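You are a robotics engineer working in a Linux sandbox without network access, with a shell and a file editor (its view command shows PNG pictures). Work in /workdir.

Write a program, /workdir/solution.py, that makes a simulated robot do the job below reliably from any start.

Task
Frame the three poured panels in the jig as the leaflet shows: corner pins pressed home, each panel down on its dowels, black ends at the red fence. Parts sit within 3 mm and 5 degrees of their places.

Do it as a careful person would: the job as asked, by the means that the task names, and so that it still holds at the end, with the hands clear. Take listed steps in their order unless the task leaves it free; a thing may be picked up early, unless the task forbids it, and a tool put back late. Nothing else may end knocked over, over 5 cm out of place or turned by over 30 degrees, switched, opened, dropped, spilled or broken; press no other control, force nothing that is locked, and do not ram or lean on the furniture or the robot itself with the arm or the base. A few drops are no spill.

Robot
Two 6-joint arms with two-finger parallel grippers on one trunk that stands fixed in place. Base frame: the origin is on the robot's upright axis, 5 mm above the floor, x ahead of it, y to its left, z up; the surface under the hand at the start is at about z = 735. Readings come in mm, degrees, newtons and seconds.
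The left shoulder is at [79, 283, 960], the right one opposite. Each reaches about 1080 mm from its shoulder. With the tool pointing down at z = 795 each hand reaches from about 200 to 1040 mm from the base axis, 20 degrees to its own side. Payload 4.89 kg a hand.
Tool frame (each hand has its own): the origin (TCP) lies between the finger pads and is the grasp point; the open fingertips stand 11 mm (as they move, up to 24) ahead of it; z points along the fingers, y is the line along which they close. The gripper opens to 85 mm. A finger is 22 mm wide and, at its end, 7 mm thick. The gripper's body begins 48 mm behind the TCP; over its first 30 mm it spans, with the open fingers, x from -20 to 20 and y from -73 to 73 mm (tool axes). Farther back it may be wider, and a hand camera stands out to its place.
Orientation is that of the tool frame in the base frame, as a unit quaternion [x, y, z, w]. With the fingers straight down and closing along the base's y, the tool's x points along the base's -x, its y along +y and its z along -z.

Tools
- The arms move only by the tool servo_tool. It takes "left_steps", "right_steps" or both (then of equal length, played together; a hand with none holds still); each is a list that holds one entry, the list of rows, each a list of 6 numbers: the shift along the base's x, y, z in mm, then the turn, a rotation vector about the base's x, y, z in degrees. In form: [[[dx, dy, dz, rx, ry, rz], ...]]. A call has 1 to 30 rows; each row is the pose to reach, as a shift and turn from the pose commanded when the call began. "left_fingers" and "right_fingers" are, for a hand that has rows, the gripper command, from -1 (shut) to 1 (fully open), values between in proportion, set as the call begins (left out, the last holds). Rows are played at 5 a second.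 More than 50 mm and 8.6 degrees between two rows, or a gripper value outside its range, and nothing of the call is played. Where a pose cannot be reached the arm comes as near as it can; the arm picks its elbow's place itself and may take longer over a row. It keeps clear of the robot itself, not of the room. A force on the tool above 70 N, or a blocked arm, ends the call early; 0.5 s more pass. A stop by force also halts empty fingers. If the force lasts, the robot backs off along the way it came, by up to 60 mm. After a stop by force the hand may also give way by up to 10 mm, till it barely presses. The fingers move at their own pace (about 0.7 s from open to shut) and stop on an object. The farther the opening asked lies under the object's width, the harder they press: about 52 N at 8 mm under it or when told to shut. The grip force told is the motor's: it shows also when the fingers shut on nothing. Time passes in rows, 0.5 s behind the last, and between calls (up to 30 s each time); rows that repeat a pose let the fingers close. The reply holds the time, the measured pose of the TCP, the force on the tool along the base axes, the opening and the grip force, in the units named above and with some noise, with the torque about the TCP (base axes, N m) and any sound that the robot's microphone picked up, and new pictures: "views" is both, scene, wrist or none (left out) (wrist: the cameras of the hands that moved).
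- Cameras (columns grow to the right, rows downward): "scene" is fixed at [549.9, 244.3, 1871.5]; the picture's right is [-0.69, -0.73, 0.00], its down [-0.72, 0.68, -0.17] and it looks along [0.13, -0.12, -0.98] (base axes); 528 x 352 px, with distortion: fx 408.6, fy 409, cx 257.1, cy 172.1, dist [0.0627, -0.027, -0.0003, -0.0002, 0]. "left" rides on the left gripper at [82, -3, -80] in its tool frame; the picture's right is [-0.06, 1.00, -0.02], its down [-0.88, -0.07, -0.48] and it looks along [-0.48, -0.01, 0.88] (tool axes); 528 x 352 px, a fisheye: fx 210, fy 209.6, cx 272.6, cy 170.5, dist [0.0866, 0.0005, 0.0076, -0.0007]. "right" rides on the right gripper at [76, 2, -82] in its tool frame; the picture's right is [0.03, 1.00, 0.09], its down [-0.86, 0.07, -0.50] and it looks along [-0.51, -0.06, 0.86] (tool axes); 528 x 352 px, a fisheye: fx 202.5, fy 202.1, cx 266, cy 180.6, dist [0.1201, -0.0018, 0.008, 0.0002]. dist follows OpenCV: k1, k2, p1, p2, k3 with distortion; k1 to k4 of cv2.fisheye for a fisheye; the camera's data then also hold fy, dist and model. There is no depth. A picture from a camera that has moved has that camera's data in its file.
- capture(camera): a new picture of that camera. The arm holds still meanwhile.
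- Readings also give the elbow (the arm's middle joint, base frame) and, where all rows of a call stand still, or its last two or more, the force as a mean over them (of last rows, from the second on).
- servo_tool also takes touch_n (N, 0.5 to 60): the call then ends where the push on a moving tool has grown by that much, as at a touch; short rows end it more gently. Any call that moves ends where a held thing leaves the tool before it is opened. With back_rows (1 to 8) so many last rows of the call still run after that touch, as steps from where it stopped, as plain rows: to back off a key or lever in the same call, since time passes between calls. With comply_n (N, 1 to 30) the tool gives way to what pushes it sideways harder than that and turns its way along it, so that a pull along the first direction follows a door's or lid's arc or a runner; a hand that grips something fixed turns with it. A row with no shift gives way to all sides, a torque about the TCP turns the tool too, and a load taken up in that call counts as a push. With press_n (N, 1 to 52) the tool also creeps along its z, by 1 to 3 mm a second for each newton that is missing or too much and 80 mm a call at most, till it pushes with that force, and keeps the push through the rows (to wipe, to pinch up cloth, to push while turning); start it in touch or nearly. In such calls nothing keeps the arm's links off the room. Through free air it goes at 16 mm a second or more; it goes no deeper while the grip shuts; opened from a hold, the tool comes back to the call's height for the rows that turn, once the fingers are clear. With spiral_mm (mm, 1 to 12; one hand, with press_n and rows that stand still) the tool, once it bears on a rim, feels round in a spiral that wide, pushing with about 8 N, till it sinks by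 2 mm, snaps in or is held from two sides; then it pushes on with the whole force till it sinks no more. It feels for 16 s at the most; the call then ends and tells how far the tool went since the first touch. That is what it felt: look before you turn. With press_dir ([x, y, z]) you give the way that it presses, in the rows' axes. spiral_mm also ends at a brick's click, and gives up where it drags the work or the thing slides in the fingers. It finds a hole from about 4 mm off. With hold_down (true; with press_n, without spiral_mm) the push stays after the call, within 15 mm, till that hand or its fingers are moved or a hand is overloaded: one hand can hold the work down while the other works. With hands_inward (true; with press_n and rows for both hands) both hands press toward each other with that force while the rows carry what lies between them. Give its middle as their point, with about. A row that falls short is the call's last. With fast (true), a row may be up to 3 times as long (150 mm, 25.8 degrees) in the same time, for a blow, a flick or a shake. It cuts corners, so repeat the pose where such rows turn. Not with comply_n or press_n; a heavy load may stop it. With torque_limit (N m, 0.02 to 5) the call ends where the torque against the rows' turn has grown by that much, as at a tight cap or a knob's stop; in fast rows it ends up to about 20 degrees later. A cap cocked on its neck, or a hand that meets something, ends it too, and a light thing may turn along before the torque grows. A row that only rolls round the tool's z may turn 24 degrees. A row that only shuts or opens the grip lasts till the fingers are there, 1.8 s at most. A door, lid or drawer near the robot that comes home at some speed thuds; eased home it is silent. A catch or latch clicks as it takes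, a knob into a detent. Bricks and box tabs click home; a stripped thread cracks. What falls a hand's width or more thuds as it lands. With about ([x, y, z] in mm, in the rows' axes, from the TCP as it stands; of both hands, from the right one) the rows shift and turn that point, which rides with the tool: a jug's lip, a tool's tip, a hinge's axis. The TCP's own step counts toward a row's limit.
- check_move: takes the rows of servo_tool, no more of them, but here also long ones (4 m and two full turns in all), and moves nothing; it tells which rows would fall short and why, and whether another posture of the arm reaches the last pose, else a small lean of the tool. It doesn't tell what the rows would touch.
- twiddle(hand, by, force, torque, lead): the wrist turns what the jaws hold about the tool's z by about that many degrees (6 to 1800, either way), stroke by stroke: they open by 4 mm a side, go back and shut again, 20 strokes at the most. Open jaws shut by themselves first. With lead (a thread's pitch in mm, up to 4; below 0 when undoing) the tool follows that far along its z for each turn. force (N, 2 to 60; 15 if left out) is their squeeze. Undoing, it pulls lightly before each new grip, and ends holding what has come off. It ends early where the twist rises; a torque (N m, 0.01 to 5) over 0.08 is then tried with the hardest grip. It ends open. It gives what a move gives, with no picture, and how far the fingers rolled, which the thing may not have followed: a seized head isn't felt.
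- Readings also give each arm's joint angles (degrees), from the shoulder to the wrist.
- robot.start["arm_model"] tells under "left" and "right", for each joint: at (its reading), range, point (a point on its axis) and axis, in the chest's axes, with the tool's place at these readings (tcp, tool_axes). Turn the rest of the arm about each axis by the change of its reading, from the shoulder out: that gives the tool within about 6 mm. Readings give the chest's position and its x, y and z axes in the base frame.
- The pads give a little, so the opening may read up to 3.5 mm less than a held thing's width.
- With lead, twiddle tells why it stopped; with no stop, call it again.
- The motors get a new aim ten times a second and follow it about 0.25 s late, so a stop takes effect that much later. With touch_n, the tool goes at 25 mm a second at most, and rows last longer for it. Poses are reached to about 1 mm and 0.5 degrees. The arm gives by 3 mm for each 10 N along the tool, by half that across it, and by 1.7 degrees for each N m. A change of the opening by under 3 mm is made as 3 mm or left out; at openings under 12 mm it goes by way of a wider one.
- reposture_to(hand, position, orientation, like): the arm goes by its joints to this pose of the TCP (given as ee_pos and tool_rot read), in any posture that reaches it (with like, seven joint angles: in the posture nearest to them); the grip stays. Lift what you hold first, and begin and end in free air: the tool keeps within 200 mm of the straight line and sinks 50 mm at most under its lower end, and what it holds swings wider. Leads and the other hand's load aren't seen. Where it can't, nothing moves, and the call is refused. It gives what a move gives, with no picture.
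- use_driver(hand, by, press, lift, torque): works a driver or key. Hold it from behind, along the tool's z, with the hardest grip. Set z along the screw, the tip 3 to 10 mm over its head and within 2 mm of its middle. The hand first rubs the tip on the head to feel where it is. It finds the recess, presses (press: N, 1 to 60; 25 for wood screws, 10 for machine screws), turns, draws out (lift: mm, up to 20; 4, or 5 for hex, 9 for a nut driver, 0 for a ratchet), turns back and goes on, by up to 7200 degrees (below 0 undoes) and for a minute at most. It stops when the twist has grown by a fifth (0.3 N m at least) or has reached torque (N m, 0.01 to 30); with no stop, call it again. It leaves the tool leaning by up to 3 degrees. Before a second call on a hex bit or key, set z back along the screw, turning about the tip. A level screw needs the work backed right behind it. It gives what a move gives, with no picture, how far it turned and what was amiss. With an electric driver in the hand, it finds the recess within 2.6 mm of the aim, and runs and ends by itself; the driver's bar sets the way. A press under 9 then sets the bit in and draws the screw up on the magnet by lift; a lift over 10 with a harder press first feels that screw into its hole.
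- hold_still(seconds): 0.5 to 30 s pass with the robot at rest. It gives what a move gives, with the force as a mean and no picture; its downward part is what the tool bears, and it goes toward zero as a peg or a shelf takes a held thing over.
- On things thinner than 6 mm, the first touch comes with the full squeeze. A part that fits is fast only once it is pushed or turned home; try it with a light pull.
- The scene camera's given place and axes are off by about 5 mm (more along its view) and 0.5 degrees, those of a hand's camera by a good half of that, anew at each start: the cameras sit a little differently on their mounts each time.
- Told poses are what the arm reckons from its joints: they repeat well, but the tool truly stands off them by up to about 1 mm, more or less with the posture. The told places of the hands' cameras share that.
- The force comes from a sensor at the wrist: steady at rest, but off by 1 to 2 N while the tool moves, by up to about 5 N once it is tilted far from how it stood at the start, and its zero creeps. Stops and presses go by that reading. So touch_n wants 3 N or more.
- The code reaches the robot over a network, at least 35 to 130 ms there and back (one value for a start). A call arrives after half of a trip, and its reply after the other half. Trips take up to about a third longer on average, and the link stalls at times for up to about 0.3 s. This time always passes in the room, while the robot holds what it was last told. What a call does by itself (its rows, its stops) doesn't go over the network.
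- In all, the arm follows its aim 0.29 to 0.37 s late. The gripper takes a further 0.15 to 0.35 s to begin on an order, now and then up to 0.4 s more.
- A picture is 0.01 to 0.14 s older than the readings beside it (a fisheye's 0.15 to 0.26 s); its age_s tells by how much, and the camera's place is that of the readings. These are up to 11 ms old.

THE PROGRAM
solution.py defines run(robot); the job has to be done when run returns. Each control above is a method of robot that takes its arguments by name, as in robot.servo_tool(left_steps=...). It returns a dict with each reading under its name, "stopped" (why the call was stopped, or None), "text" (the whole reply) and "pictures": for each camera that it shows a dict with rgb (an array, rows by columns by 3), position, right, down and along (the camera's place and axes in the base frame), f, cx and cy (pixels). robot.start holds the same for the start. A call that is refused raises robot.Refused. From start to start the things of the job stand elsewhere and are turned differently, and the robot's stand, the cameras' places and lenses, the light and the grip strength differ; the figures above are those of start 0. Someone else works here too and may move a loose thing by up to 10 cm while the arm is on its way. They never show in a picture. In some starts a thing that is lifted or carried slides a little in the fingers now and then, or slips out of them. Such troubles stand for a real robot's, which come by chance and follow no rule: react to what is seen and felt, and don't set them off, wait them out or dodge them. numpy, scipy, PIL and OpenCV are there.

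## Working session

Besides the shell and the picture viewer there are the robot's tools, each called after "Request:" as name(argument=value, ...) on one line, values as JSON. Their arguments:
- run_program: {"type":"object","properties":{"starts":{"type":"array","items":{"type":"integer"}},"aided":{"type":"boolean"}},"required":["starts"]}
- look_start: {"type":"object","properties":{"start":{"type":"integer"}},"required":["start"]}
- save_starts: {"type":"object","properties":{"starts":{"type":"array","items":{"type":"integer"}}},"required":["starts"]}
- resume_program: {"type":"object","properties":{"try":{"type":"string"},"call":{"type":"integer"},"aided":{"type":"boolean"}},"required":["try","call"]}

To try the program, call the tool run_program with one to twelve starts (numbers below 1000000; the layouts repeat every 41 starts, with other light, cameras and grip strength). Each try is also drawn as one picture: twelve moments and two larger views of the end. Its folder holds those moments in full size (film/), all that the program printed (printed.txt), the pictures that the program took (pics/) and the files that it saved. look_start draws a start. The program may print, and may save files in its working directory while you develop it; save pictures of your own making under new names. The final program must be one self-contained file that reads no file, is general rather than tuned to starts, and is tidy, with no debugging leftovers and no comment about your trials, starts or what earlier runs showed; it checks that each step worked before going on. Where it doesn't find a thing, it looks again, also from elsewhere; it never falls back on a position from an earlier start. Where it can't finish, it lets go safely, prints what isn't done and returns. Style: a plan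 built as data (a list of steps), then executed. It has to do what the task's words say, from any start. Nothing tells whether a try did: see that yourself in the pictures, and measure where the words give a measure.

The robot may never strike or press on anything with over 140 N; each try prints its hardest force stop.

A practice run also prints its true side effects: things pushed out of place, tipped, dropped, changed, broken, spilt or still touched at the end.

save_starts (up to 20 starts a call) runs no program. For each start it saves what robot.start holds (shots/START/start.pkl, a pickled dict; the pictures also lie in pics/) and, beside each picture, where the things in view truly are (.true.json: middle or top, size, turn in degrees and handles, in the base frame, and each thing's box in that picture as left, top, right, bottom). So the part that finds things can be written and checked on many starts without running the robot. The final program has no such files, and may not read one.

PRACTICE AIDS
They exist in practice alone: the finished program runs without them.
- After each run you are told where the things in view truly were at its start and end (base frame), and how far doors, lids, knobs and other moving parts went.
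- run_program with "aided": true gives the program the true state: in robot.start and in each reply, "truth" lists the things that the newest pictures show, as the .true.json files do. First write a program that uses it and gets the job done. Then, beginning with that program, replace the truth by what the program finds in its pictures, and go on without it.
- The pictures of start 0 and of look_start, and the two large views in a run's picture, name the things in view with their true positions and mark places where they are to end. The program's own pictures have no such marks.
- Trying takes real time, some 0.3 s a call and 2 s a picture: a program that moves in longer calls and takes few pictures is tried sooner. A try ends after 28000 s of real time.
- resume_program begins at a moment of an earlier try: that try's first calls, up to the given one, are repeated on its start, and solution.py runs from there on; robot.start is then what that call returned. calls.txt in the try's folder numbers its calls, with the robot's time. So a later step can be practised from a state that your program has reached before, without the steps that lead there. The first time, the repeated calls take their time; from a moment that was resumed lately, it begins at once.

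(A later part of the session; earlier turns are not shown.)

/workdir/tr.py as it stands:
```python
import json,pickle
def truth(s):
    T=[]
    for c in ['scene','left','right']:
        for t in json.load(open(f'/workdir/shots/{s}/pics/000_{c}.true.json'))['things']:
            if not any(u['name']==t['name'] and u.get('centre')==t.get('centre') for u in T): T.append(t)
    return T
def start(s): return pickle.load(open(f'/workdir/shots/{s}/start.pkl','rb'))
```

View /workdir/v/m0.png

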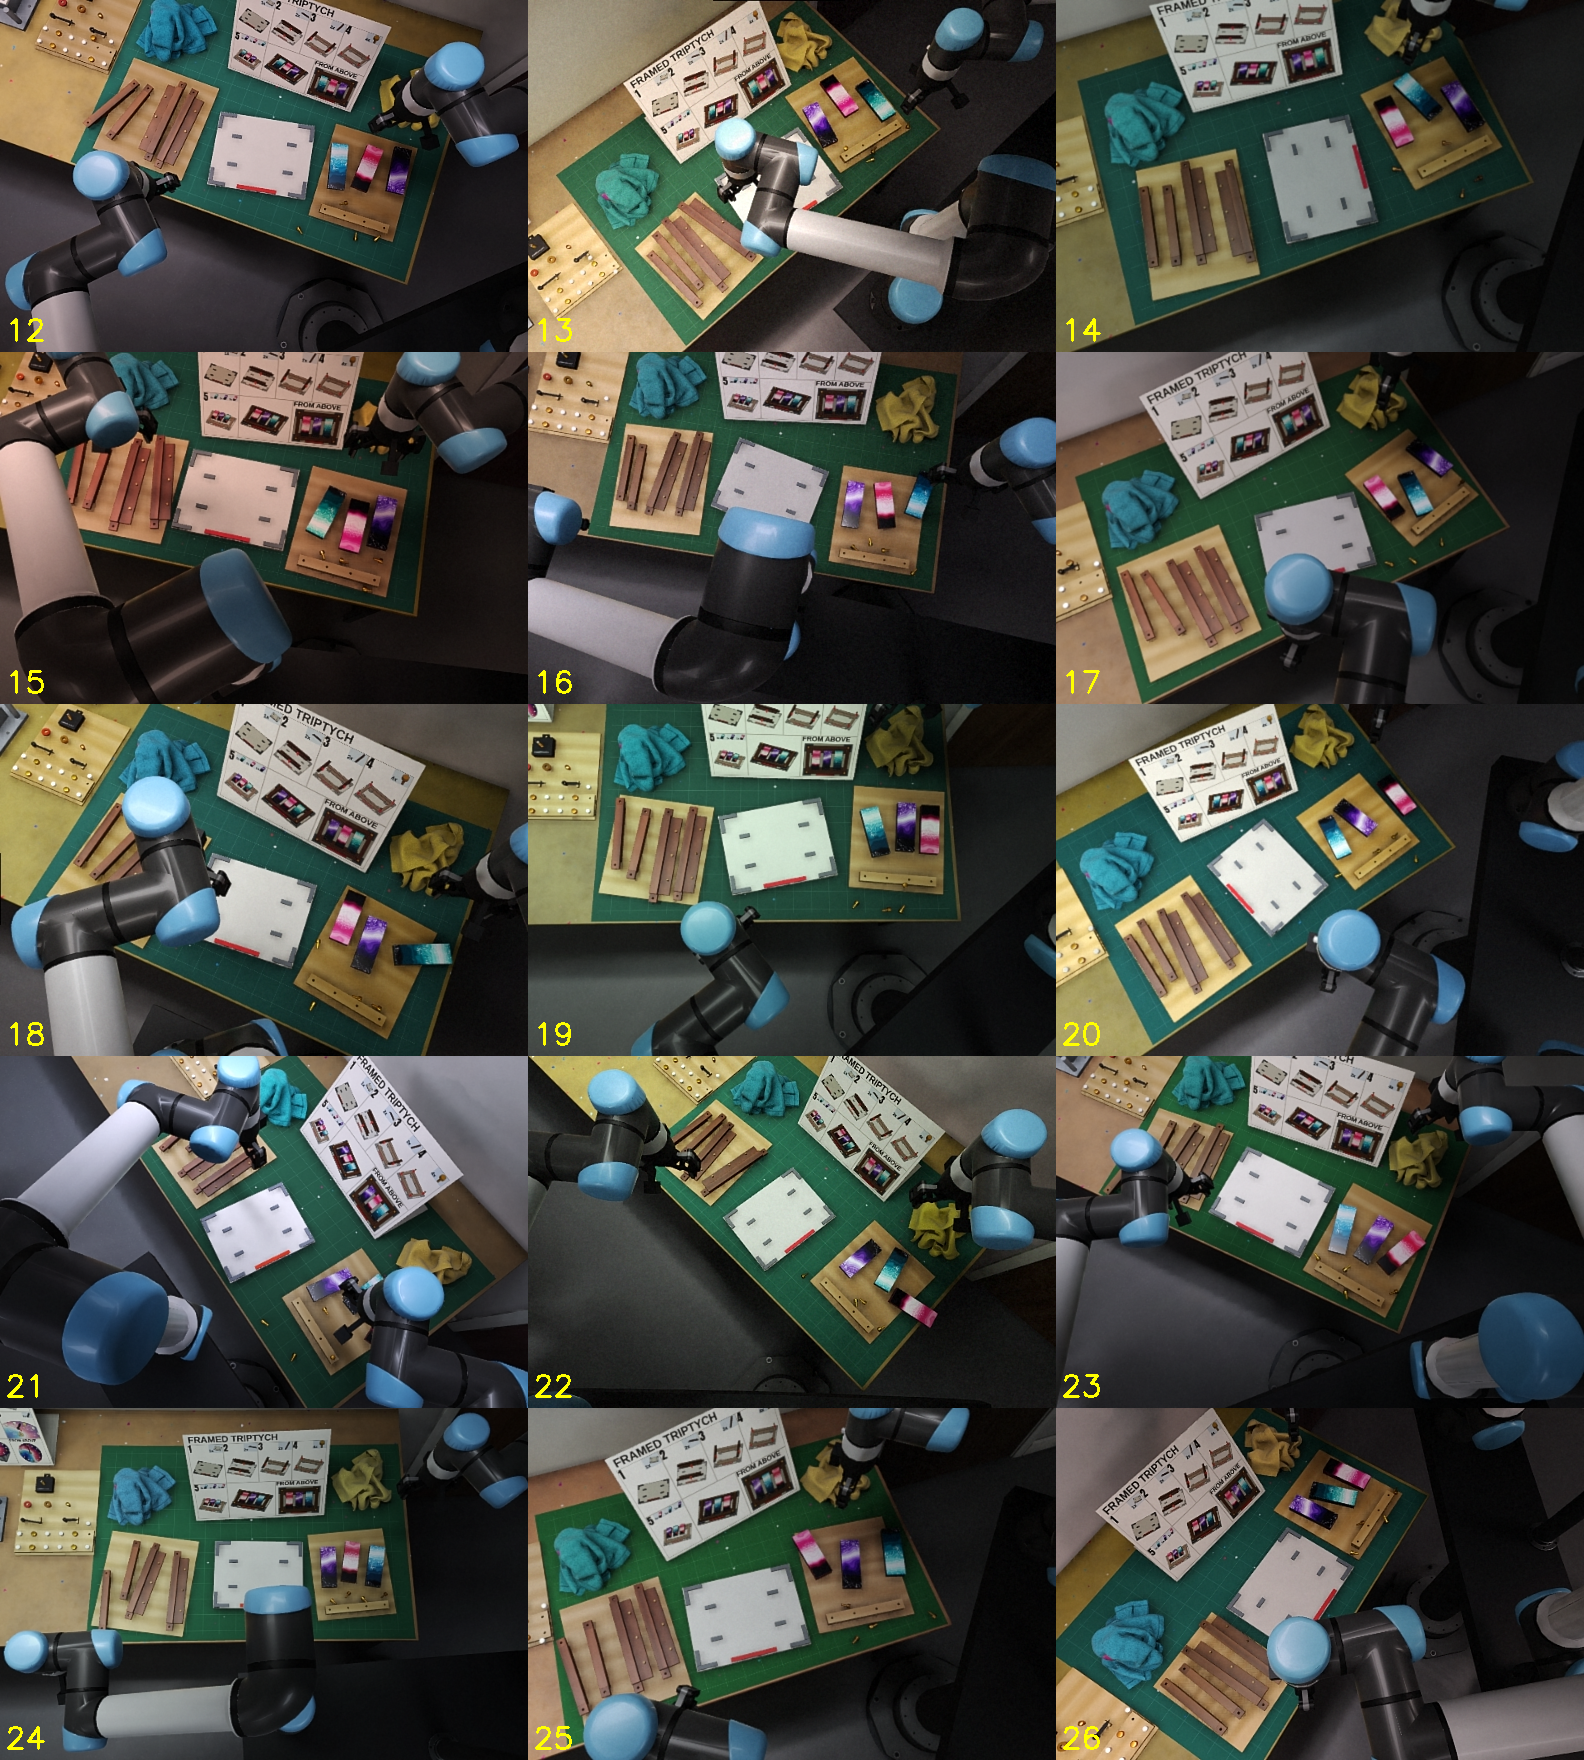

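View /workdir/v/m1.png

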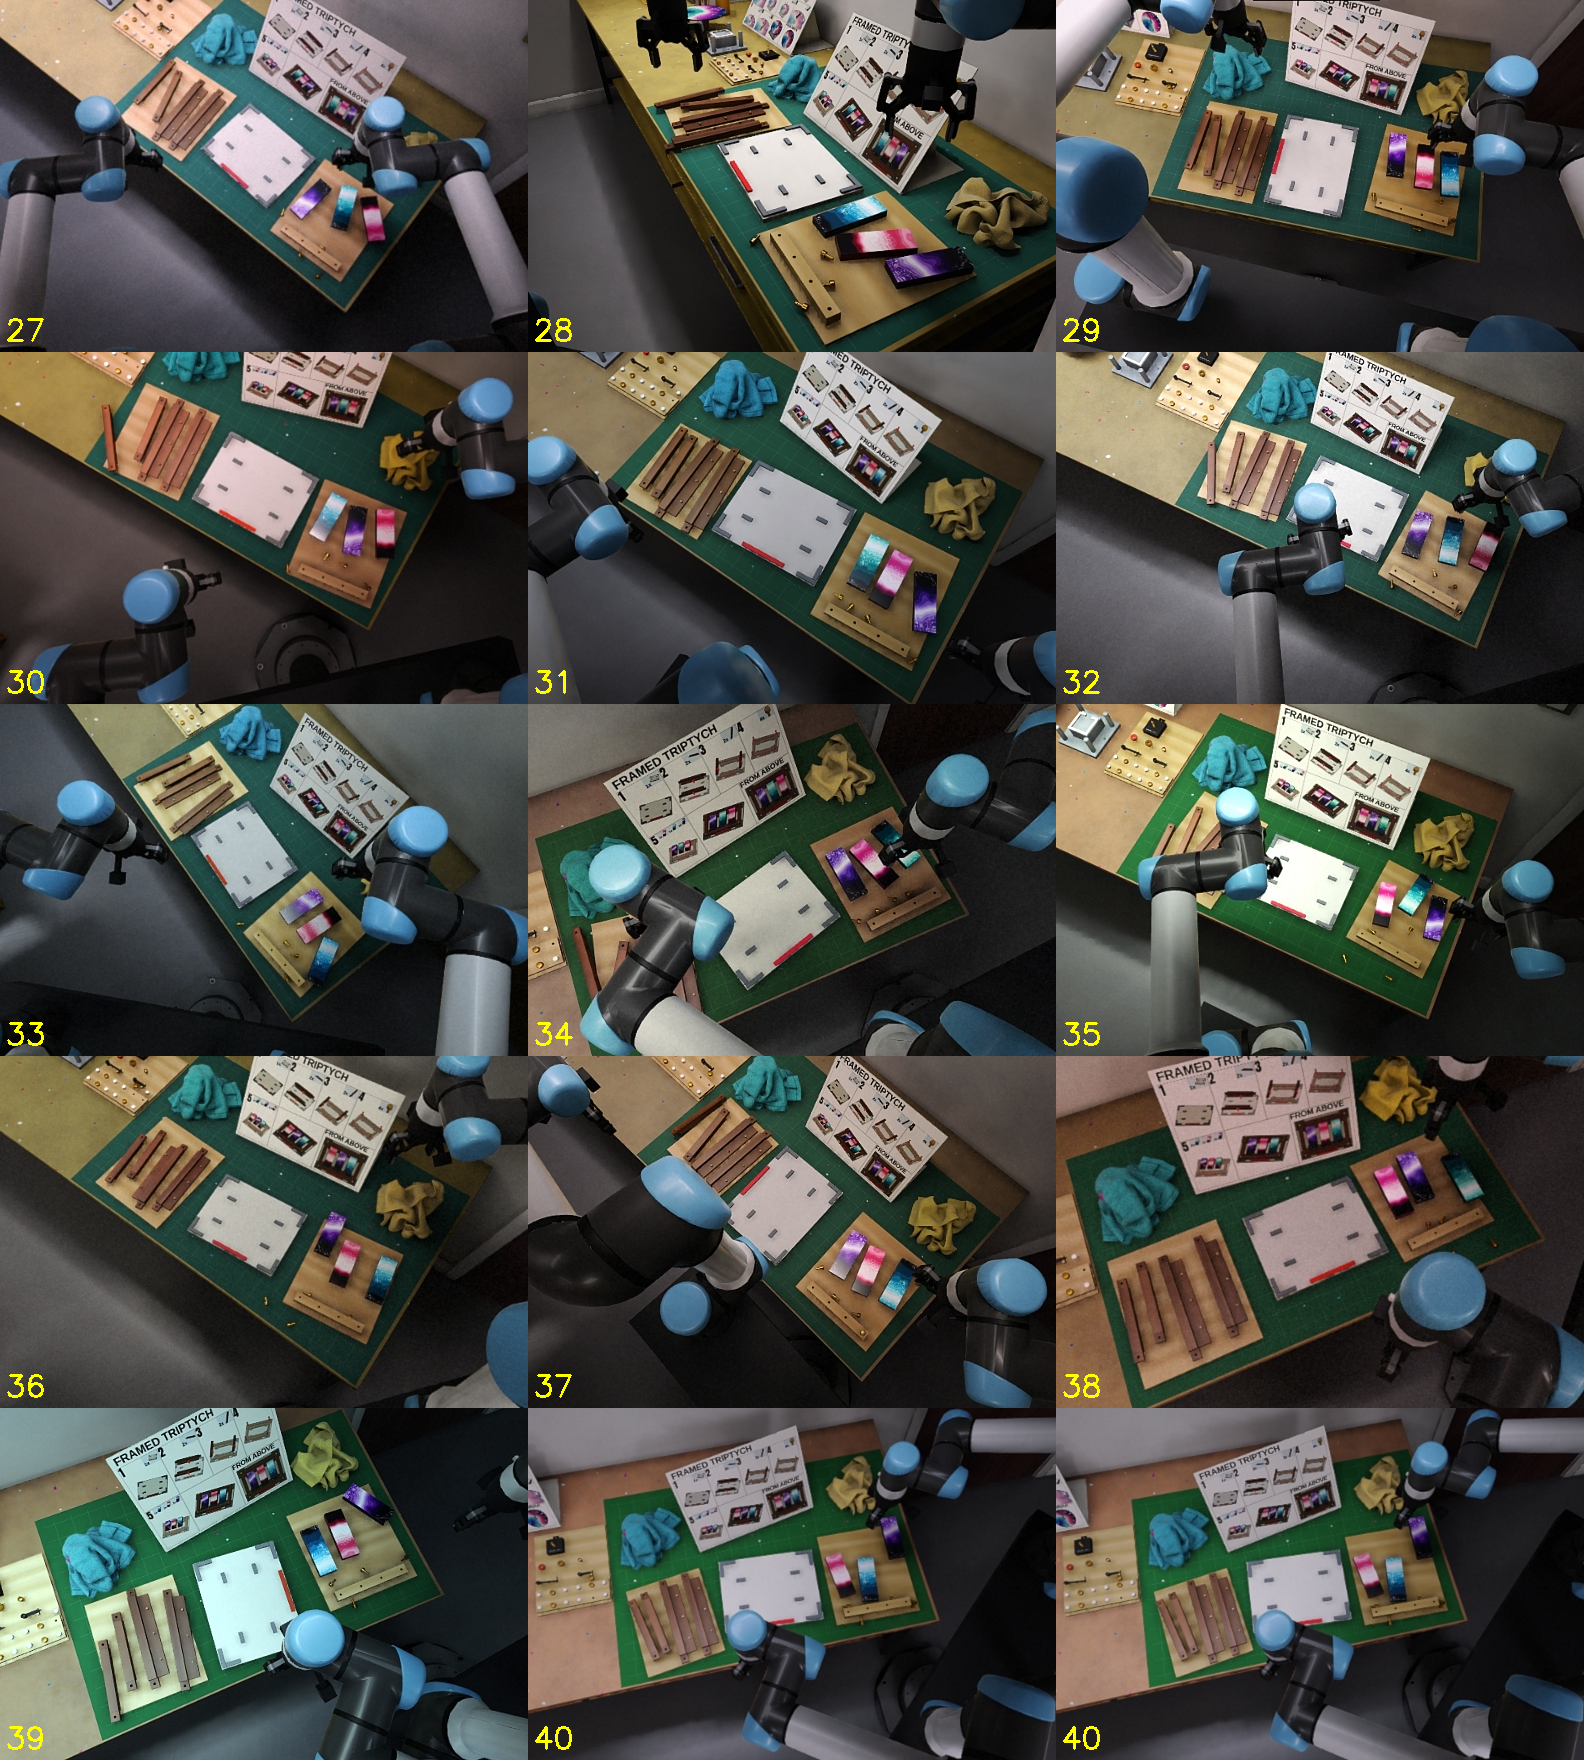

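```bash
cd /workdir; python3 -c "
from tr import *
names=set()
for s in range(41):
    T=truth(s); d=start(s)
    names|={t['name'] for t in T}
    f=lambda n:[t for t in T if n in t['name']] or [dict(centre=[0,0,0],size=[0,0,0],yaw=0,tilt=-1)]
    I=lambda v:[int(x) for x in v]
    j=f('jig')[0]
    print(s,'jig',I(j['centre']),I(j['size']),int(j['yaw']),'bb',I(f('bar board')[0]['centre'][:2]),'pb',I(f('panel board')[0]['centre'][:2]),I(f('long')[0]['size']),I(f('short')[0]['size']),I(f('teal p')[0]['size']),I(f('corner pin')[-1]['size']),[t['tilt'] for t in f('corner pin')])
print(names)
for s in range(41):
    T=truth(s); d=start(s)
    print(s,I(d['left_ee_pos']),I(d['right_ee_pos']),I(d['pictures']['scene']['position']),'bars',[(I(t['centre']),t['tilt']) for t in T if 'frame bar' in t['name'] and 'board' not in t['name']])
"
```

```text
0 jig [729, 86, 744] [289, 225, 17] -118 bb [962, 338] pb [542, -201] [262, 50, 17] [198, 21, 17] [48, 136, 17] [13, 13, 23] [90, 90, 90, 90]
1 jig [724, 9, 741] [295, 230, 18] -133 bb [932, 230] pb [530, -228] [268, 52, 18] [202, 22, 18] [50, 139, 18] [13, 13, 24] [90, 90, 90, 90]
2 jig [491, 464, 756] [292, 227, 18] -95 bb [503, 752] pb [447, 173] [264, 51, 18] [200, 22, 18] [49, 137, 18] [13, 13, 24] [96, 0, 90, 90]
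3 jig [749, 22, 759] [320, 249, 19] -130 bb [0, 0] pb [528, -222] [290, 56, 19] [219, 24, 19] [54, 151, 19] [14, 14, 26] [90, 90, 90, 90]
4 jig [746, 32, 746] [285, 222, 17] -149 bb [0, 0] pb [521, -216] [259, 50, 17] [195, 21, 17] [48, 134, 17] [12, 12, 23] [90, 90, 90, 90]
5 jig [385, 469, 754] [307, 239, 19] -86 bb [373, 782] pb [436, 158] [278, 54, 19] [210, 23, 19] [52, 144, 19] [13, 13, 25] [90, 90, 90, 75]
6 jig [428, 496, 749] [276, 215, 17] -83 bb [387, 786] pb [462, 183] [250, 48, 17] [189, 20, 17] [46, 130, 17] [12, 12, 22] [75, 0, 90, 90]
7 jig [708, 154, 743] [312, 243, 19] -48 bb [0, 0] pb [523, -106] [282, 54, 19] [213, 23, 19] [52, 146, 19] [14, 14, 25] [90, 90, 90, 90]
8 jig [622, 493, 753] [287, 223, 17] -96 bb [619, 802] pb [569, 173] [260, 50, 17] [196, 21, 17] [48, 135, 17] [13, 13, 23] [90, 90, 0, 90]
9 jig [602, 474, 750] [317, 247, 19] -96 bb [599, 792] pb [541, 159] [287, 55, 19] [217, 23, 19] [53, 149, 19] [14, 14, 26] [90, 90, 90, 90]
10 jig [610, 447, 754] [284, 221, 17] -112 bb [0, 0] pb [624, 126] [258, 50, 17] [195, 21, 17] [48, 134, 17] [12, 12, 23] [0, 90, 90, 90]
11 jig [722, 66, 750] [285, 222, 17] -130 bb [0, 0] pb [489, -124] [258, 50, 17] [195, 21, 17] [48, 134, 17] [12, 12, 23] [90, 90, 90, 90]
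12 jig [721, 31, 743] [282, 220, 17] -122 bb [942, 270] pb [536, -208] [256, 49, 17] [193, 21, 17] [47, 132, 17] [12, 12, 23] [90, 90, 90, 98]
13 jig [540, 412, 752] [312, 243, 19] -99 bb [543, 726] pb [566, 87] [282, 54, 19] [213, 23, 19] [52, 146, 19] [14, 14, 25] [0, 75, 90, 90]
14 jig [735, 49, 744] [290, 226, 18] -52 bb [0, 0] pb [538, -208] [263, 51, 18] [199, 21, 18] [49, 136, 18] [13, 13, 23] [90, 90, 90, 90]
15 jig [536, 369, 749] [302, 235, 18] -96 bb [555, 677] pb [483, 67] [273, 53, 18] [207, 22, 18] [51, 142, 18] [13, 13, 24] [90, 90, 90, 90]
16 jig [427, 519, 748] [285, 222, 17] -100 bb [391, 837] pb [405, 192] [258, 50, 17] [195, 21, 17] [48, 134, 17] [12, 12, 23] [90, 90, 90, 90]
17 jig [737, 105, 747] [279, 217, 17] -144 bb [0, 0] pb [549, -147] [253, 49, 17] [191, 21, 17] [47, 131, 17] [12, 12, 22] [90, 90, 90, 90]
18 jig [455, 452, 746] [279, 217, 17] -85 bb [438, 773] pb [455, 150] [253, 49, 17] [191, 21, 17] [47, 131, 17] [12, 12, 22] [90, 90, 90, 90]
19 jig [697, 5, 743] [299, 233, 18] -119 bb [908, 266] pb [490, -268] [271, 52, 18] [205, 22, 18] [50, 141, 18] [13, 13, 24] [90, 90, 4, 90]
20 jig [755, -42, 748] [286, 222, 17] 146 bb [0, 0] pb [528, -247] [259, 50, 17] [195, 21, 17] [48, 134, 17] [12, 12, 23] [95, 90, 90, 90]
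21 jig [453, 432, 740] [281, 219, 17] -11 bb [505, 734] pb [516, 93] [255, 49, 17] [193, 21, 17] [47, 132, 17] [12, 12, 23] [90, 90, 90, 0]
22 jig [668, 7, 755] [281, 219, 17] -50 bb [896, 235] pb [481, -277] [254, 49, 17] [192, 21, 17] [47, 132, 17] [12, 12, 23] [75, 90, 90, 90]
23 jig [675, -63, 747] [314, 244, 19] -137 bb [914, 173] pb [438, -286] [284, 55, 19] [215, 23, 19] [53, 147, 19] [14, 14, 25] [90, 90, 90, 90]
24 jig [464, 470, 758] [279, 217, 17] -95 bb [469, 820] pb [444, 178] [253, 49, 17] [191, 21, 17] [47, 131, 17] [12, 12, 22] [90, 90, 90, 90]
25 jig [721, 66, 746] [299, 233, 18] -144 bb [0, 0] pb [498, -161] [271, 52, 18] [205, 22, 18] [50, 140, 18] [13, 13, 24] [90, 90, 90, 90]
26 jig [646, 57, 751] [311, 242, 19] -130 bb [846, 295] pb [471, -212] [282, 54, 19] [213, 23, 19] [52, 146, 19] [14, 14, 25] [90, 90, 100, 90]
27 jig [828, 73, 755] [298, 232, 18] -133 bb [0, 0] pb [615, -162] [270, 52, 18] [204, 22, 18] [50, 140, 18] [13, 13, 24] [90, 99, 90, 75]
28 jig [741, 82, 748] [321, 250, 19] -143 bb [965, 315] pb [490, -124] [291, 56, 19] [220, 24, 19] [54, 151, 19] [14, 14, 26] [96, 90, 90, 90]
29 jig [510, 84, 743] [312, 243, 19] -179 bb [496, 360] pb [547, -250] [282, 54, 19] [213, 23, 19] [52, 146, 19] [14, 14, 25] [90, 90, 90, 90]
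30 jig [743, 57, 739] [310, 242, 19] -131 bb [0, 0] pb [523, -180] [281, 54, 19] [212, 23, 19] [52, 146, 19] [14, 14, 25] [90, 90, 90, 90]
31 jig [589, 559, 745] [318, 248, 19] -85 bb [537, 862] pb [591, 237] [288, 56, 19] [218, 23, 19] [53, 149, 19] [14, 14, 26] [90, 90, 90, 90]
32 jig [785, 86, 745] [310, 241, 19] -132 bb [0, 0] pb [567, -146] [281, 54, 19] [212, 23, 19] [52, 146, 19] [14, 14, 25] [97, 90, 90, 90]
33 jig [684, -55, 754] [303, 236, 18] -136 bb [0, 0] pb [457, -298] [275, 53, 18] [208, 22, 18] [51, 142, 18] [13, 13, 24] [90, 90, 90, 90]
34 jig [535, 390, 756] [306, 238, 18] -77 bb [539, 726] pb [519, 61] [277, 53, 18] [209, 23, 18] [51, 144, 18] [13, 13, 25] [90, 90, 90, 90]
35 jig [600, 470, 754] [278, 217, 17] -89 bb [575, 783] pb [626, 151] [252, 49, 17] [191, 21, 17] [47, 131, 17] [12, 12, 22] [90, 90, 90, 90]
36 jig [707, -47, 741] [277, 215, 17] -135 bb [0, 0] pb [479, -263] [251, 48, 17] [189, 20, 17] [46, 130, 17] [12, 12, 22] [90, 90, 90, 90]
37 jig [434, 528, 743] [320, 249, 19] -176 bb [429, 809] pb [455, 178] [290, 56, 19] [219, 24, 19] [54, 150, 19] [14, 14, 26] [90, 90, 90, 0]
38 jig [759, 47, 757] [284, 221, 17] -129 bb [0, 0] pb [577, -174] [257, 50, 17] [194, 21, 17] [48, 133, 17] [12, 12, 23] [75, 90, 90, 75]
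39 jig [607, 537, 740] [314, 244, 19] -11 bb [0, 0] pb [615, 192] [284, 55, 19] [215, 23, 19] [53, 147, 19] [14, 14, 25] [90, 97, 90, 90]
40 jig [719, 186, 746] [312, 243, 19] -135 bb [901, 445] pb [498, -53] [283, 54, 19] [214, 23, 19] [52, 147, 19] [14, 14, 25] [90, 99, 90, 90]
{'framing leaflet', 'frame bar board', 'corner pin', 'hour marker', 'yellow towel', 'panel board', 'short frame bar', 'teal poured panel', 'framing jig', 'pink poured panel', 'purple poured panel', 'long frame bar', 'teal t-shirt', 'quarter marker'}
0 [666, 369, 1037] [528, -186, 1063] [549, 244, 1871] bars [([951, 317, 750], 0), ([1000, 442, 750], 0), ([896, 268, 750], 0), ([993, 371, 750], 0)]
1 [639, 194, 1052] [575, -258, 1034] [155, -125, 1633] bars [([923, 221, 747], 0), ([999, 292, 747], 0), ([842, 195, 747], 0), ([974, 249, 747], 0)]
2 [365, 476, 1052] [560, 2, 1016] [134, 373, 1848] bars [([503, 739, 761], 0), ([585, 893, 756], 0), ([491, 659, 761], 0), ([529, 814, 761], 0)]
3 [573, 270, 1060] [552, -309, 1036] [206, 6, 2152] bars [([933, 257, 764], 0), ([1030, 351, 764], 0), ([869, 201, 764], 0), ([979, 301, 764], 0)]
4 [648, 339, 1078] [709, -268, 979] [84, 9, 1689] bars [([926, 258, 752], 0), ([1046, 315, 752], 0), ([852, 221, 752], 0), ([985, 315, 752], 0)]
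5 [387, 485, 1015] [473, 35, 999] [-153, 387, 2148] bars [([374, 768, 759], 0), ([364, 890, 759], 0), ([385, 681, 759], 0), ([359, 835, 759], 0)]
6 [316, 788, 1084] [559, 32, 1018] [246, 273, 1842] bars [([410, 779, 755], 0), ([321, 935, 749], 0), ([378, 685, 755], 0), ([370, 852, 755], 0)]
7 [567, 440, 998] [550, -108, 1040] [591, 450, 1857] bars [([915, 377, 749], 0), ([1032, 437, 749], 0), ([866, 314, 749], 0), ([985, 423, 749], 0)]
8 [393, 560, 988] [465, 93, 1061] [323, 556, 1823] bars [([601, 787, 759], 0), ([657, 905, 759], 0), ([617, 701, 759], 0), ([655, 855, 759], 0)]
9 [308, 780, 978] [472, 36, 1086] [340, 460, 1875] bars [([586, 772, 756], 0), ([611, 894, 756], 0), ([536, 685, 756], 0), ([603, 839, 756], 0)]
10 [419, 492, 1046] [467, 79, 1031] [312, 537, 1904] bars [([646, 764, 761], 0), ([666, 908, 761], 0), ([644, 694, 761], 0), ([643, 836, 761], 0)]
11 [551, 284, 1040] [652, -271, 1044] [-107, 134, 1427] bars [([892, 338, 756], 0), ([992, 418, 756], 0), ([846, 267, 756], 0), ([960, 358, 756], 0)]
12 [679, 315, 991] [622, -251, 1004] [494, 133, 1864] bars [([933, 260, 749], 0), ([1028, 373, 749], 0), ([880, 219, 749], 0), ([985, 334, 749], 0)]
13 [516, 531, 1052] [380, 75, 1077] [195, 705, 2149] bars [([550, 723, 758], 0), ([531, 824, 758], 0), ([560, 632, 758], 0), ([566, 784, 758], 0)]
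14 [387, 613, 1032] [632, -250, 975] [556, 364, 1912] bars [([964, 245, 750], 0), ([1051, 329, 750], 0), ([887, 213, 750], 0), ([1003, 304, 750], 0)]
15 [546, 588, 1025] [556, 70, 1025] [128, 271, 1802] bars [([546, 659, 755], 0), ([574, 814, 755], 0), ([565, 575, 755], 0), ([564, 751, 755], 0)]
16 [207, 920, 1013] [464, 94, 1017] [194, 409, 1867] bars [([405, 822, 754], 0), ([398, 942, 754], 0), ([422, 747, 754], 0), ([379, 904, 754], 0)]
17 [629, 379, 1069] [671, -221, 988] [552, 485, 1827] bars [([951, 360, 753], 0), ([1075, 427, 753], 0), ([905, 305, 753], 0), ([1020, 399, 753], 0)]
18 [383, 520, 1082] [556, 60, 1027] [198, 293, 1857] bars [([426, 764, 751], 0), ([480, 884, 751], 0), ([413, 673, 751], 0), ([463, 817, 751], 0)]
19 [556, 252, 1002] [710, -349, 1008] [460, 206, 1866] bars [([876, 258, 749], 0), ([1009, 319, 749], 0), ([837, 203, 749], 0), ([950, 294, 749], 0)]
20 [538, 157, 1068] [550, -391, 1047] [581, 219, 1841] bars [([927, 212, 754], 0), ([1010, 280, 754], 0), ([868, 139, 754], 0), ([993, 235, 754], 0)]
21 [503, 548, 988] [467, 81, 1001] [236, 147, 1807] bars [([495, 717, 746], 0), ([465, 852, 746], 0), ([502, 638, 746], 0), ([532, 790, 746], 0)]
22 [667, 246, 1059] [597, -353, 1079] [299, -42, 1843] bars [([883, 240, 762], 0), ([961, 322, 762], 0), ([828, 167, 762], 0), ([948, 267, 762], 0)]
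23 [675, 130, 983] [637, -485, 1022] [332, -51, 1840] bars [([896, 177, 754], 0), ([933, 323, 754], 0), ([859, 92, 754], 0), ([952, 223, 754], 0)]
24 [208, 916, 1006] [559, 36, 1063] [68, 484, 2192] bars [([469, 818, 764], 0), ([419, 944, 764], 0), ([434, 723, 764], 0), ([510, 866, 764], 0)]
25 [683, 367, 1069] [577, -242, 997] [519, 312, 1842] bars [([967, 237, 752], 0), ([1054, 370, 752], 0), ([921, 181, 752], 0), ([1022, 310, 752], 0)]
26 [630, 337, 1062] [596, -278, 1027] [620, 411, 1782] bars [([838, 282, 757], 0), ([929, 359, 757], 0), ([793, 216, 757], 0), ([882, 325, 757], 0)]
27 [649, 365, 1076] [671, -194, 1041] [223, 37, 2155] bars [([979, 329, 761], 0), ([1089, 429, 761], 0), ([943, 268, 761], 0), ([1034, 381, 761], 0)]
28 [697, 307, 1014] [526, -193, 1009] [-143, -121, 1394] bars [([939, 310, 754], 0), ([1023, 445, 754], 0), ([853, 301, 754], 0), ([1011, 354, 754], 0)]
29 [648, 299, 1055] [537, -274, 980] [97, -45, 1775] bars [([500, 344, 749], 0), ([504, 464, 749], 0), ([494, 268, 749], 0), ([496, 413, 749], 0)]
30 [506, 239, 1040] [702, -352, 1002] [523, 58, 1886] bars [([944, 297, 745], 0), ([990, 462, 744], 5), ([899, 236, 745], 0), ([991, 334, 745], 0)]
31 [308, 781, 974] [472, 42, 1006] [265, 298, 1803] bars [([540, 847, 751], 0), ([546, 955, 751], 0), ([550, 768, 751], 0), ([542, 910, 751], 0)]
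32 [609, 208, 1076] [615, -202, 1007] [321, 239, 2179] bars [([985, 338, 750], 0), ([1012, 470, 750], 0), ([929, 261, 750], 0), ([1029, 393, 750], 0)]
33 [538, 156, 1042] [555, -363, 1091] [336, -167, 1824] bars [([891, 177, 760], 0), ([948, 282, 760], 0), ([817, 107, 760], 0), ([948, 193, 760], 0)]
34 [536, 567, 1043] [466, 82, 1025] [271, 450, 1857] bars [([536, 721, 763], 0), ([616, 849, 760], 10), ([507, 638, 763], 0), ([542, 797, 763], 0)]
35 [473, 533, 1073] [561, 14, 1066] [123, 232, 2132] bars [([580, 779, 760], 0), ([499, 906, 760], 0), ([568, 683, 760], 0), ([589, 855, 760], 0)]
36 [409, 574, 1134] [638, -415, 1048] [187, 54, 1889] bars [([932, 174, 747], 0), ([1006, 257, 747], 0), ([888, 103, 747], 0), ([1004, 194, 747], 0)]
37 [207, 915, 1032] [470, 55, 1072] [239, 218, 1830] bars [([429, 796, 749], 0), ([444, 946, 746], 22), ([430, 724, 749], 0), ([416, 871, 749], 0)]
38 [503, 246, 1069] [601, -191, 1023] [561, 411, 1798] bars [([941, 327, 763], 0), ([1026, 413, 763], 0), ([895, 248, 763], 0), ([1010, 359, 763], 0)]
39 [405, 521, 1050] [472, 42, 1057] [375, 610, 1897] bars [([658, 822, 745], 0), ([599, 958, 745], 0), ([610, 744, 745], 0), ([650, 894, 745], 0)]
40 [570, 414, 1035] [544, -132, 975] [365, 535, 2185] bars [([893, 435, 753], 0), ([954, 524, 753], 0), ([853, 374, 753], 0), ([941, 486, 753], 0)]
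```

Request:
look_start(start=11)

```text
clock: 0.0
left_ee_pos: [551.0, 284.8, 1040.6]
left_tool_rot: [-0.001, 1.0, 0.0, -0.001]
left_force: [0.0, 0.0, 0.0]
left_wrist_torque: [0.0, 0.0, 0.0]
left_grip_width: 85.2
left_grip_force: 0.1
left_joint angles: [0.1, 1.8, 0.0, 103.3, 105.1, 90.0, 0.2]
left_elbow: [73.0, 412.9, 1385.0]
right_ee_pos: [652.8, -271.3, 1044.8]
right_tool_rot: [0.0, 1.0, 0.0, 0.001]
right_force: [0.0, 0.0, 0.0]
right_wrist_torque: [0.0, 0.0, 0.0]
right_grip_width: 85.2
right_grip_force: 0.1
right_joint angles: [1.4, 15.4, 0.0, 86.8, 102.3, 90.0, 1.4]
right_elbow: [172.9, -409.9, 1370.1]
chest position: [-0.1, -0.0, 959.9]
chest axes: [[1.0, 0.0003, 0.0], [-0.0003, 1.0, 0.0], [0.0, 0.0, 1.0]]
pictures: runs/004_start11/pics/000_scene.png, runs/004_start11/pics/000_right.png, runs/004_start11/pics/000_left.png
```

```bash
cd /workdir; python3 -c "
import cv2
from tr import *
im=cv2.imread('runs/004_start11/pics/000_scene.png')
cv2.imwrite('v/a.png',cv2.resize(im,None,fx=3,fy=3,interpolation=cv2.INTER_CUBIC))
im=start(28)['pictures']['scene']['rgb'][:,:,::-1]
cv2.imwrite('v/b.png',cv2.resize(im,None,fx=3,fy=3,interpolation=cv2.INTER_CUBIC))
for s in [2,11,5,6,38]:
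  for t in truth(s):
    if 'corners' not in t: print(s,{k:v for k,v in t.items() if k!='box'})
"
```

```text
2 {'name': 'framing jig', 'centre': [491.0, 464.0, 756.0], 'size': [292.0, 227.0, 18.0], 'yaw': -95.0, 'tilt': 0, 'foot_top_z': [747.0, 764.0]}
2 {'name': 'long frame bar', 'centre': [503.0, 739.0, 761.0], 'size': [264.0, 51.0, 18.0], 'yaw': 177.0, 'tilt': 0, 'foot_top_z': [753.0, 770.0]}
2 {'name': 'short frame bar', 'centre': [585.0, 893.0, 756.0], 'size': [200.0, 22.0, 18.0], 'yaw': 173.0, 'tilt': 0, 'foot_top_z': [747.0, 764.0]}
2 {'name': 'long frame bar', 'centre': [491.0, 659.0, 761.0], 'size': [264.0, 51.0, 18.0], 'yaw': 178.0, 'tilt': 0, 'foot_top_z': [753.0, 770.0]}
2 {'name': 'short frame bar', 'centre': [529.0, 814.0, 761.0], 'size': [200.0, 22.0, 18.0], 'yaw': 170.0, 'tilt': 0, 'foot_top_z': [753.0, 770.0]}
2 {'name': 'teal poured panel', 'centre': [443.0, 90.0, 761.0], 'size': [49.0, 137.0, 18.0], 'yaw': -89.0, 'tilt': 0, 'foot_top_z': [753.0, 770.0]}
2 {'name': 'pink poured panel', 'centre': [476.0, 169.0, 761.0], 'size': [49.0, 137.0, 18.0], 'yaw': -111.0, 'tilt': 0, 'foot_top_z': [753.0, 770.0]}
2 {'name': 'purple poured panel', 'centre': [484.0, 236.0, 761.0], 'size': [49.0, 137.0, 18.0], 'yaw': -108.0, 'tilt': 0, 'foot_top_z': [753.0, 770.0]}
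2 {'name': 'corner pin', 'centre': [300.0, 230.0, 754.0], 'size': [13.0, 13.0, 24.0], 'yaw': 177.0, 'tilt': 96, 'foot_top_z': [747.0, 762.0]}
2 {'name': 'corner pin', 'centre': [334.0, 216.0, 767.0], 'size': [13.0, 13.0, 24.0], 'yaw': 95.0, 'tilt': 0, 'foot_top_z': [756.0, 779.0]}
2 {'name': 'corner pin', 'centre': [290.0, 127.0, 759.0], 'size': [13.0, 13.0, 24.0], 'yaw': 113.0, 'tilt': 90, 'foot_top_z': [751.0, 766.0]}
2 {'name': 'corner pin', 'centre': [323.0, 22.0, 753.0], 'size': [13.0, 13.0, 24.0], 'yaw': -49.0, 'tilt': 90, 'foot_top_z': [745.0, 760.0]}
2 {'name': 'panel board', 'centre': [447.0, 173.0, 759.0], 'size': [255.0, 294.0, 24.0], 'yaw': -97.0, 'tilt': 0, 'foot_top_z': [747.0, 771.0]}
2 {'name': 'frame bar board', 'centre': [503.0, 752.0, 750.0], 'size': [242.0, 288.0, 6.0], 'yaw': -93.0, 'tilt': 0, 'foot_top_z': [747.0, 753.0]}
11 {'name': 'framing jig', 'centre': [722.0, 66.0, 750.0], 'size': [285.0, 222.0, 17.0], 'yaw': -130.0, 'tilt': 0, 'foot_top_z': [741.0, 759.0]}
11 {'name': 'long frame bar', 'centre': [892.0, 338.0, 756.0], 'size': [258.0, 50.0, 17.0], 'yaw': 138.0, 'tilt': 0, 'foot_top_z': [748.0, 765.0]}
11 {'name': 'short frame bar', 'centre': [992.0, 418.0, 756.0], 'size': [195.0, 21.0, 17.0], 'yaw': 135.0, 'tilt': 0, 'foot_top_z': [748.0, 765.0]}
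11 {'name': 'long frame bar', 'centre': [846.0, 267.0, 756.0], 'size': [258.0, 50.0, 17.0], 'yaw': 147.0, 'tilt': 0, 'foot_top_z': [748.0, 765.0]}
11 {'name': 'short frame bar', 'centre': [960.0, 358.0, 756.0], 'size': [195.0, 21.0, 17.0], 'yaw': 136.0, 'tilt': 0, 'foot_top_z': [748.0, 765.0]}
11 {'name': 'teal poured panel', 'centre': [492.0, -253.0, 756.0], 'size': [48.0, 134.0, 17.0], 'yaw': -162.0, 'tilt': 0, 'foot_top_z': [747.0, 764.0]}
11 {'name': 'pink poured panel', 'centre': [510.0, -143.0, 756.0], 'size': [48.0, 134.0, 17.0], 'yaw': -132.0, 'tilt': 0, 'foot_top_z': [747.0, 764.0]}
11 {'name': 'purple poured panel', 'centre': [550.0, -88.0, 756.0], 'size': [48.0, 134.0, 17.0], 'yaw': 47.0, 'tilt': 0, 'foot_top_z': [747.0, 764.0]}
11 {'name': 'corner pin', 'centre': [533.0, 23.0, 747.0], 'size': [12.0, 12.0, 23.0], 'yaw': 46.0, 'tilt': 90, 'foot_top_z': [740.0, 755.0]}
11 {'name': 'corner pin', 'centre': [461.0, -63.0, 753.0], 'size': [12.0, 12.0, 23.0], 'yaw': -40.0, 'tilt': 90, 'foot_top_z': [746.0, 760.0]}
11 {'name': 'corner pin', 'centre': [362.0, -13.0, 747.0], 'size': [12.0, 12.0, 23.0], 'yaw': -76.0, 'tilt': 90, 'foot_top_z': [739.0, 756.0]}
11 {'name': 'corner pin', 'centre': [305.0, -154.0, 748.0], 'size': [12.0, 12.0, 23.0], 'yaw': -129.0, 'tilt': 90, 'foot_top_z': [741.0, 754.0]}
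11 {'name': 'framing leaflet', 'centre': [938.0, -173.0, 866.0], 'size': [394.0, 181.0, 249.0], 'yaw': -148.0, 'tilt': 0, 'foot_top_z': [741.0, 990.0]}
11 {'name': 'panel board', 'centre': [489.0, -124.0, 753.0], 'size': [249.0, 287.0, 24.0], 'yaw': -133.0, 'tilt': 0, 'foot_top_z': [741.0, 765.0]}
5 {'name': 'framing jig', 'centre': [385.0, 469.0, 754.0], 'size': [307.0, 239.0, 19.0], 'yaw': -86.0, 'tilt': 0, 'foot_top_z': [744.0, 763.0]}
5 {'name': 'long frame bar', 'centre': [374.0, 768.0, 759.0], 'size': [278.0, 54.0, 19.0], 'yaw': -170.0, 'tilt': 0, 'foot_top_z': [750.0, 769.0]}
5 {'name': 'short frame bar', 'centre': [364.0, 890.0, 759.0], 'size': [210.0, 23.0, 19.0], 'yaw': -168.0, 'tilt': 0, 'foot_top_z': [750.0, 769.0]}
5 {'name': 'long frame bar', 'centre': [385.0, 681.0, 759.0], 'size': [278.0, 54.0, 19.0], 'yaw': -167.0, 'tilt': 0, 'foot_top_z': [750.0, 769.0]}
5 {'name': 'short frame bar', 'centre': [359.0, 835.0, 759.0], 'size': [210.0, 23.0, 19.0], 'yaw': -175.0, 'tilt': 0, 'foot_top_z': [750.0, 769.0]}
5 {'name': 'pink poured panel', 'centre': [458.0, 169.0, 760.0], 'size': [52.0, 144.0, 19.0], 'yaw': -77.0, 'tilt': 0, 'foot_top_z': [751.0, 769.0]}
5 {'name': 'purple poured panel', 'centre': [560.0, 77.0, 760.0], 'size': [52.0, 144.0, 19.0], 'yaw': 140.0, 'tilt': 0, 'foot_top_z': [751.0, 769.0]}
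5 {'name': 'teal poured panel', 'centre': [459.0, 256.0, 760.0], 'size': [52.0, 144.0, 19.0], 'yaw': -90.0, 'tilt': 0, 'foot_top_z': [751.0, 769.0]}
5 {'name': 'corner pin', 'centre': [335.0, 249.0, 757.0], 'size': [13.0, 13.0, 25.0], 'yaw': 21.0, 'tilt': 90, 'foot_top_z': [751.0, 764.0]}
5 {'name': 'corner pin', 'centre': [277.0, 174.0, 757.0], 'size': [13.0, 13.0, 25.0], 'yaw': -129.0, 'tilt': 90, 'foot_top_z': [751.0, 764.0]}
5 {'name': 'corner pin', 'centre': [362.0, 121.0, 757.0], 'size': [13.0, 13.0, 25.0], 'yaw': -6.0, 'tilt': 90, 'foot_top_z': [751.0, 764.0]}
5 {'name': 'corner pin', 'centre': [384.0, -27.0, 750.0], 'size': [13.0, 13.0, 25.0], 'yaw': 96.0, 'tilt': 75, 'foot_top_z': [738.0, 762.0]}
5 {'name': 'panel board', 'centre': [436.0, 158.0, 757.0], 'size': [268.0, 309.0, 26.0], 'yaw': -82.0, 'tilt': 0, 'foot_top_z': [744.0, 770.0]}
5 {'name': 'frame bar board', 'centre': [373.0, 782.0, 747.0], 'size': [252.0, 299.0, 6.0], 'yaw': -80.0, 'tilt': 0, 'foot_top_z': [744.0, 750.0]}
5 {'name': 'framing leaflet', 'centre': [750.0, 506.0, 868.0], 'size': [391.0, 179.0, 247.0], 'yaw': -102.0, 'tilt': 0, 'foot_top_z': [744.0, 992.0]}
6 {'name': 'framing jig', 'centre': [428.0, 496.0, 749.0], 'size': [276.0, 215.0, 17.0], 'yaw': -83.0, 'tilt': 0, 'foot_top_z': [741.0, 757.0]}
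6 {'name': 'long frame bar', 'centre': [410.0, 779.0, 755.0], 'size': [250.0, 48.0, 17.0], 'yaw': -173.0, 'tilt': 0, 'foot_top_z': [746.0, 763.0]}
6 {'name': 'short frame bar', 'centre': [321.0, 935.0, 749.0], 'size': [189.0, 20.0, 17.0], 'yaw': -175.0, 'tilt': 0, 'foot_top_z': [741.0, 757.0]}
6 {'name': 'long frame bar', 'centre': [378.0, 685.0, 755.0], 'size': [250.0, 48.0, 17.0], 'yaw': -166.0, 'tilt': 0, 'foot_top_z': [746.0, 763.0]}
6 {'name': 'short frame bar', 'centre': [370.0, 852.0, 755.0], 'size': [189.0, 20.0, 17.0], 'yaw': -163.0, 'tilt': 0, 'foot_top_z': [746.0, 763.0]}
6 {'name': 'purple poured panel', 'centre': [476.0, 101.0, 754.0], 'size': [46.0, 130.0, 17.0], 'yaw': 82.0, 'tilt': 0, 'foot_top_z': [746.0, 763.0]}
6 {'name': 'teal poured panel', 'centre': [476.0, 182.0, 754.0], 'size': [46.0, 130.0, 17.0], 'yaw': -104.0, 'tilt': 0, 'foot_top_z': [746.0, 763.0]}
6 {'name': 'pink poured panel', 'centre': [512.0, 249.0, 754.0], 'size': [46.0, 130.0, 17.0], 'yaw': -101.0, 'tilt': 0, 'foot_top_z': [746.0, 763.0]}
6 {'name': 'corner pin', 'centre': [317.0, 269.0, 745.0], 'size': [12.0, 12.0, 22.0], 'yaw': 168.0, 'tilt': 75, 'foot_top_z': [737.0, 754.0]}
6 {'name': 'corner pin', 'centre': [339.0, 234.0, 757.0], 'size': [12.0, 12.0, 22.0], 'yaw': 133.0, 'tilt': 0, 'foot_top_z': [746.0, 768.0]}
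6 {'name': 'corner pin', 'centre': [381.0, 192.0, 752.0], 'size': [12.0, 12.0, 22.0], 'yaw': 66.0, 'tilt': 90, 'foot_top_z': [746.0, 758.0]}
6 {'name': 'corner pin', 'centre': [383.0, 113.0, 752.0], 'size': [12.0, 12.0, 22.0], 'yaw': 18.0, 'tilt': 90, 'foot_top_z': [746.0, 758.0]}
6 {'name': 'panel board', 'centre': [462.0, 183.0, 752.0], 'size': [241.0, 278.0, 23.0], 'yaw': -100.0, 'tilt': 0, 'foot_top_z': [741.0, 764.0]}
6 {'name': 'frame bar board', 'centre': [387.0, 786.0, 743.0], 'size': [246.0, 281.0, 6.0], 'yaw': -84.0, 'tilt': 0, 'foot_top_z': [741.0, 746.0]}
38 {'name': 'framing jig', 'centre': [759.0, 47.0, 757.0], 'size': [284.0, 221.0, 17.0], 'yaw': -129.0, 'tilt': 0, 'foot_top_z': [748.0, 765.0]}
38 {'name': 'long frame bar', 'centre': [941.0, 327.0, 763.0], 'size': [257.0, 50.0, 17.0], 'yaw': 141.0, 'tilt': 0, 'foot_top_z': [754.0, 772.0]}
38 {'name': 'short frame bar', 'centre': [1026.0, 413.0, 763.0], 'size': [194.0, 21.0, 17.0], 'yaw': 137.0, 'tilt': 0, 'foot_top_z': [754.0, 772.0]}
38 {'name': 'long frame bar', 'centre': [895.0, 248.0, 763.0], 'size': [257.0, 50.0, 17.0], 'yaw': 141.0, 'tilt': 0, 'foot_top_z': [754.0, 772.0]}
38 {'name': 'short frame bar', 'centre': [1010.0, 359.0, 763.0], 'size': [194.0, 21.0, 17.0], 'yaw': 138.0, 'tilt': 0, 'foot_top_z': [754.0, 772.0]}
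38 {'name': 'purple poured panel', 'centre': [606.0, -202.0, 762.0], 'size': [48.0, 133.0, 17.0], 'yaw': -134.0, 'tilt': 0, 'foot_top_z': [754.0, 771.0]}
38 {'name': 'pink poured panel', 'centre': [637.0, -139.0, 762.0], 'size': [48.0, 133.0, 17.0], 'yaw': -131.0, 'tilt': 0, 'foot_top_z': [754.0, 771.0]}
38 {'name': 'teal poured panel', 'centre': [504.0, -256.0, 762.0], 'size': [48.0, 133.0, 17.0], 'yaw': 49.0, 'tilt': 0, 'foot_top_z': [754.0, 771.0]}
38 {'name': 'corner pin', 'centre': [440.0, -59.0, 753.0], 'size': [12.0, 12.0, 23.0], 'yaw': 153.0, 'tilt': 75, 'foot_top_z': [744.0, 762.0]}
38 {'name': 'corner pin', 'centre': [525.0, -94.0, 760.0], 'size': [12.0, 12.0, 23.0], 'yaw': 28.0, 'tilt': 90, 'foot_top_z': [753.0, 767.0]}
38 {'name': 'corner pin', 'centre': [501.0, -127.0, 760.0], 'size': [12.0, 12.0, 23.0], 'yaw': 176.0, 'tilt': 90, 'foot_top_z': [753.0, 767.0]}
38 {'name': 'corner pin', 'centre': [371.0, -129.0, 753.0], 'size': [12.0, 12.0, 23.0], 'yaw': -42.0, 'tilt': 75, 'foot_top_z': [744.0, 762.0]}
38 {'name': 'panel board', 'centre': [577.0, -174.0, 760.0], 'size': [248.0, 286.0, 24.0], 'yaw': -127.0, 'tilt': 0, 'foot_top_z': [748.0, 772.0]}
38 {'name': 'framing leaflet', 'centre': [987.0, -139.0, 884.0], 'size': [430.0, 197.0, 272.0], 'yaw': -135.0, 'tilt': 0, 'foot_top_z': [748.0, 1020.0]}
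```

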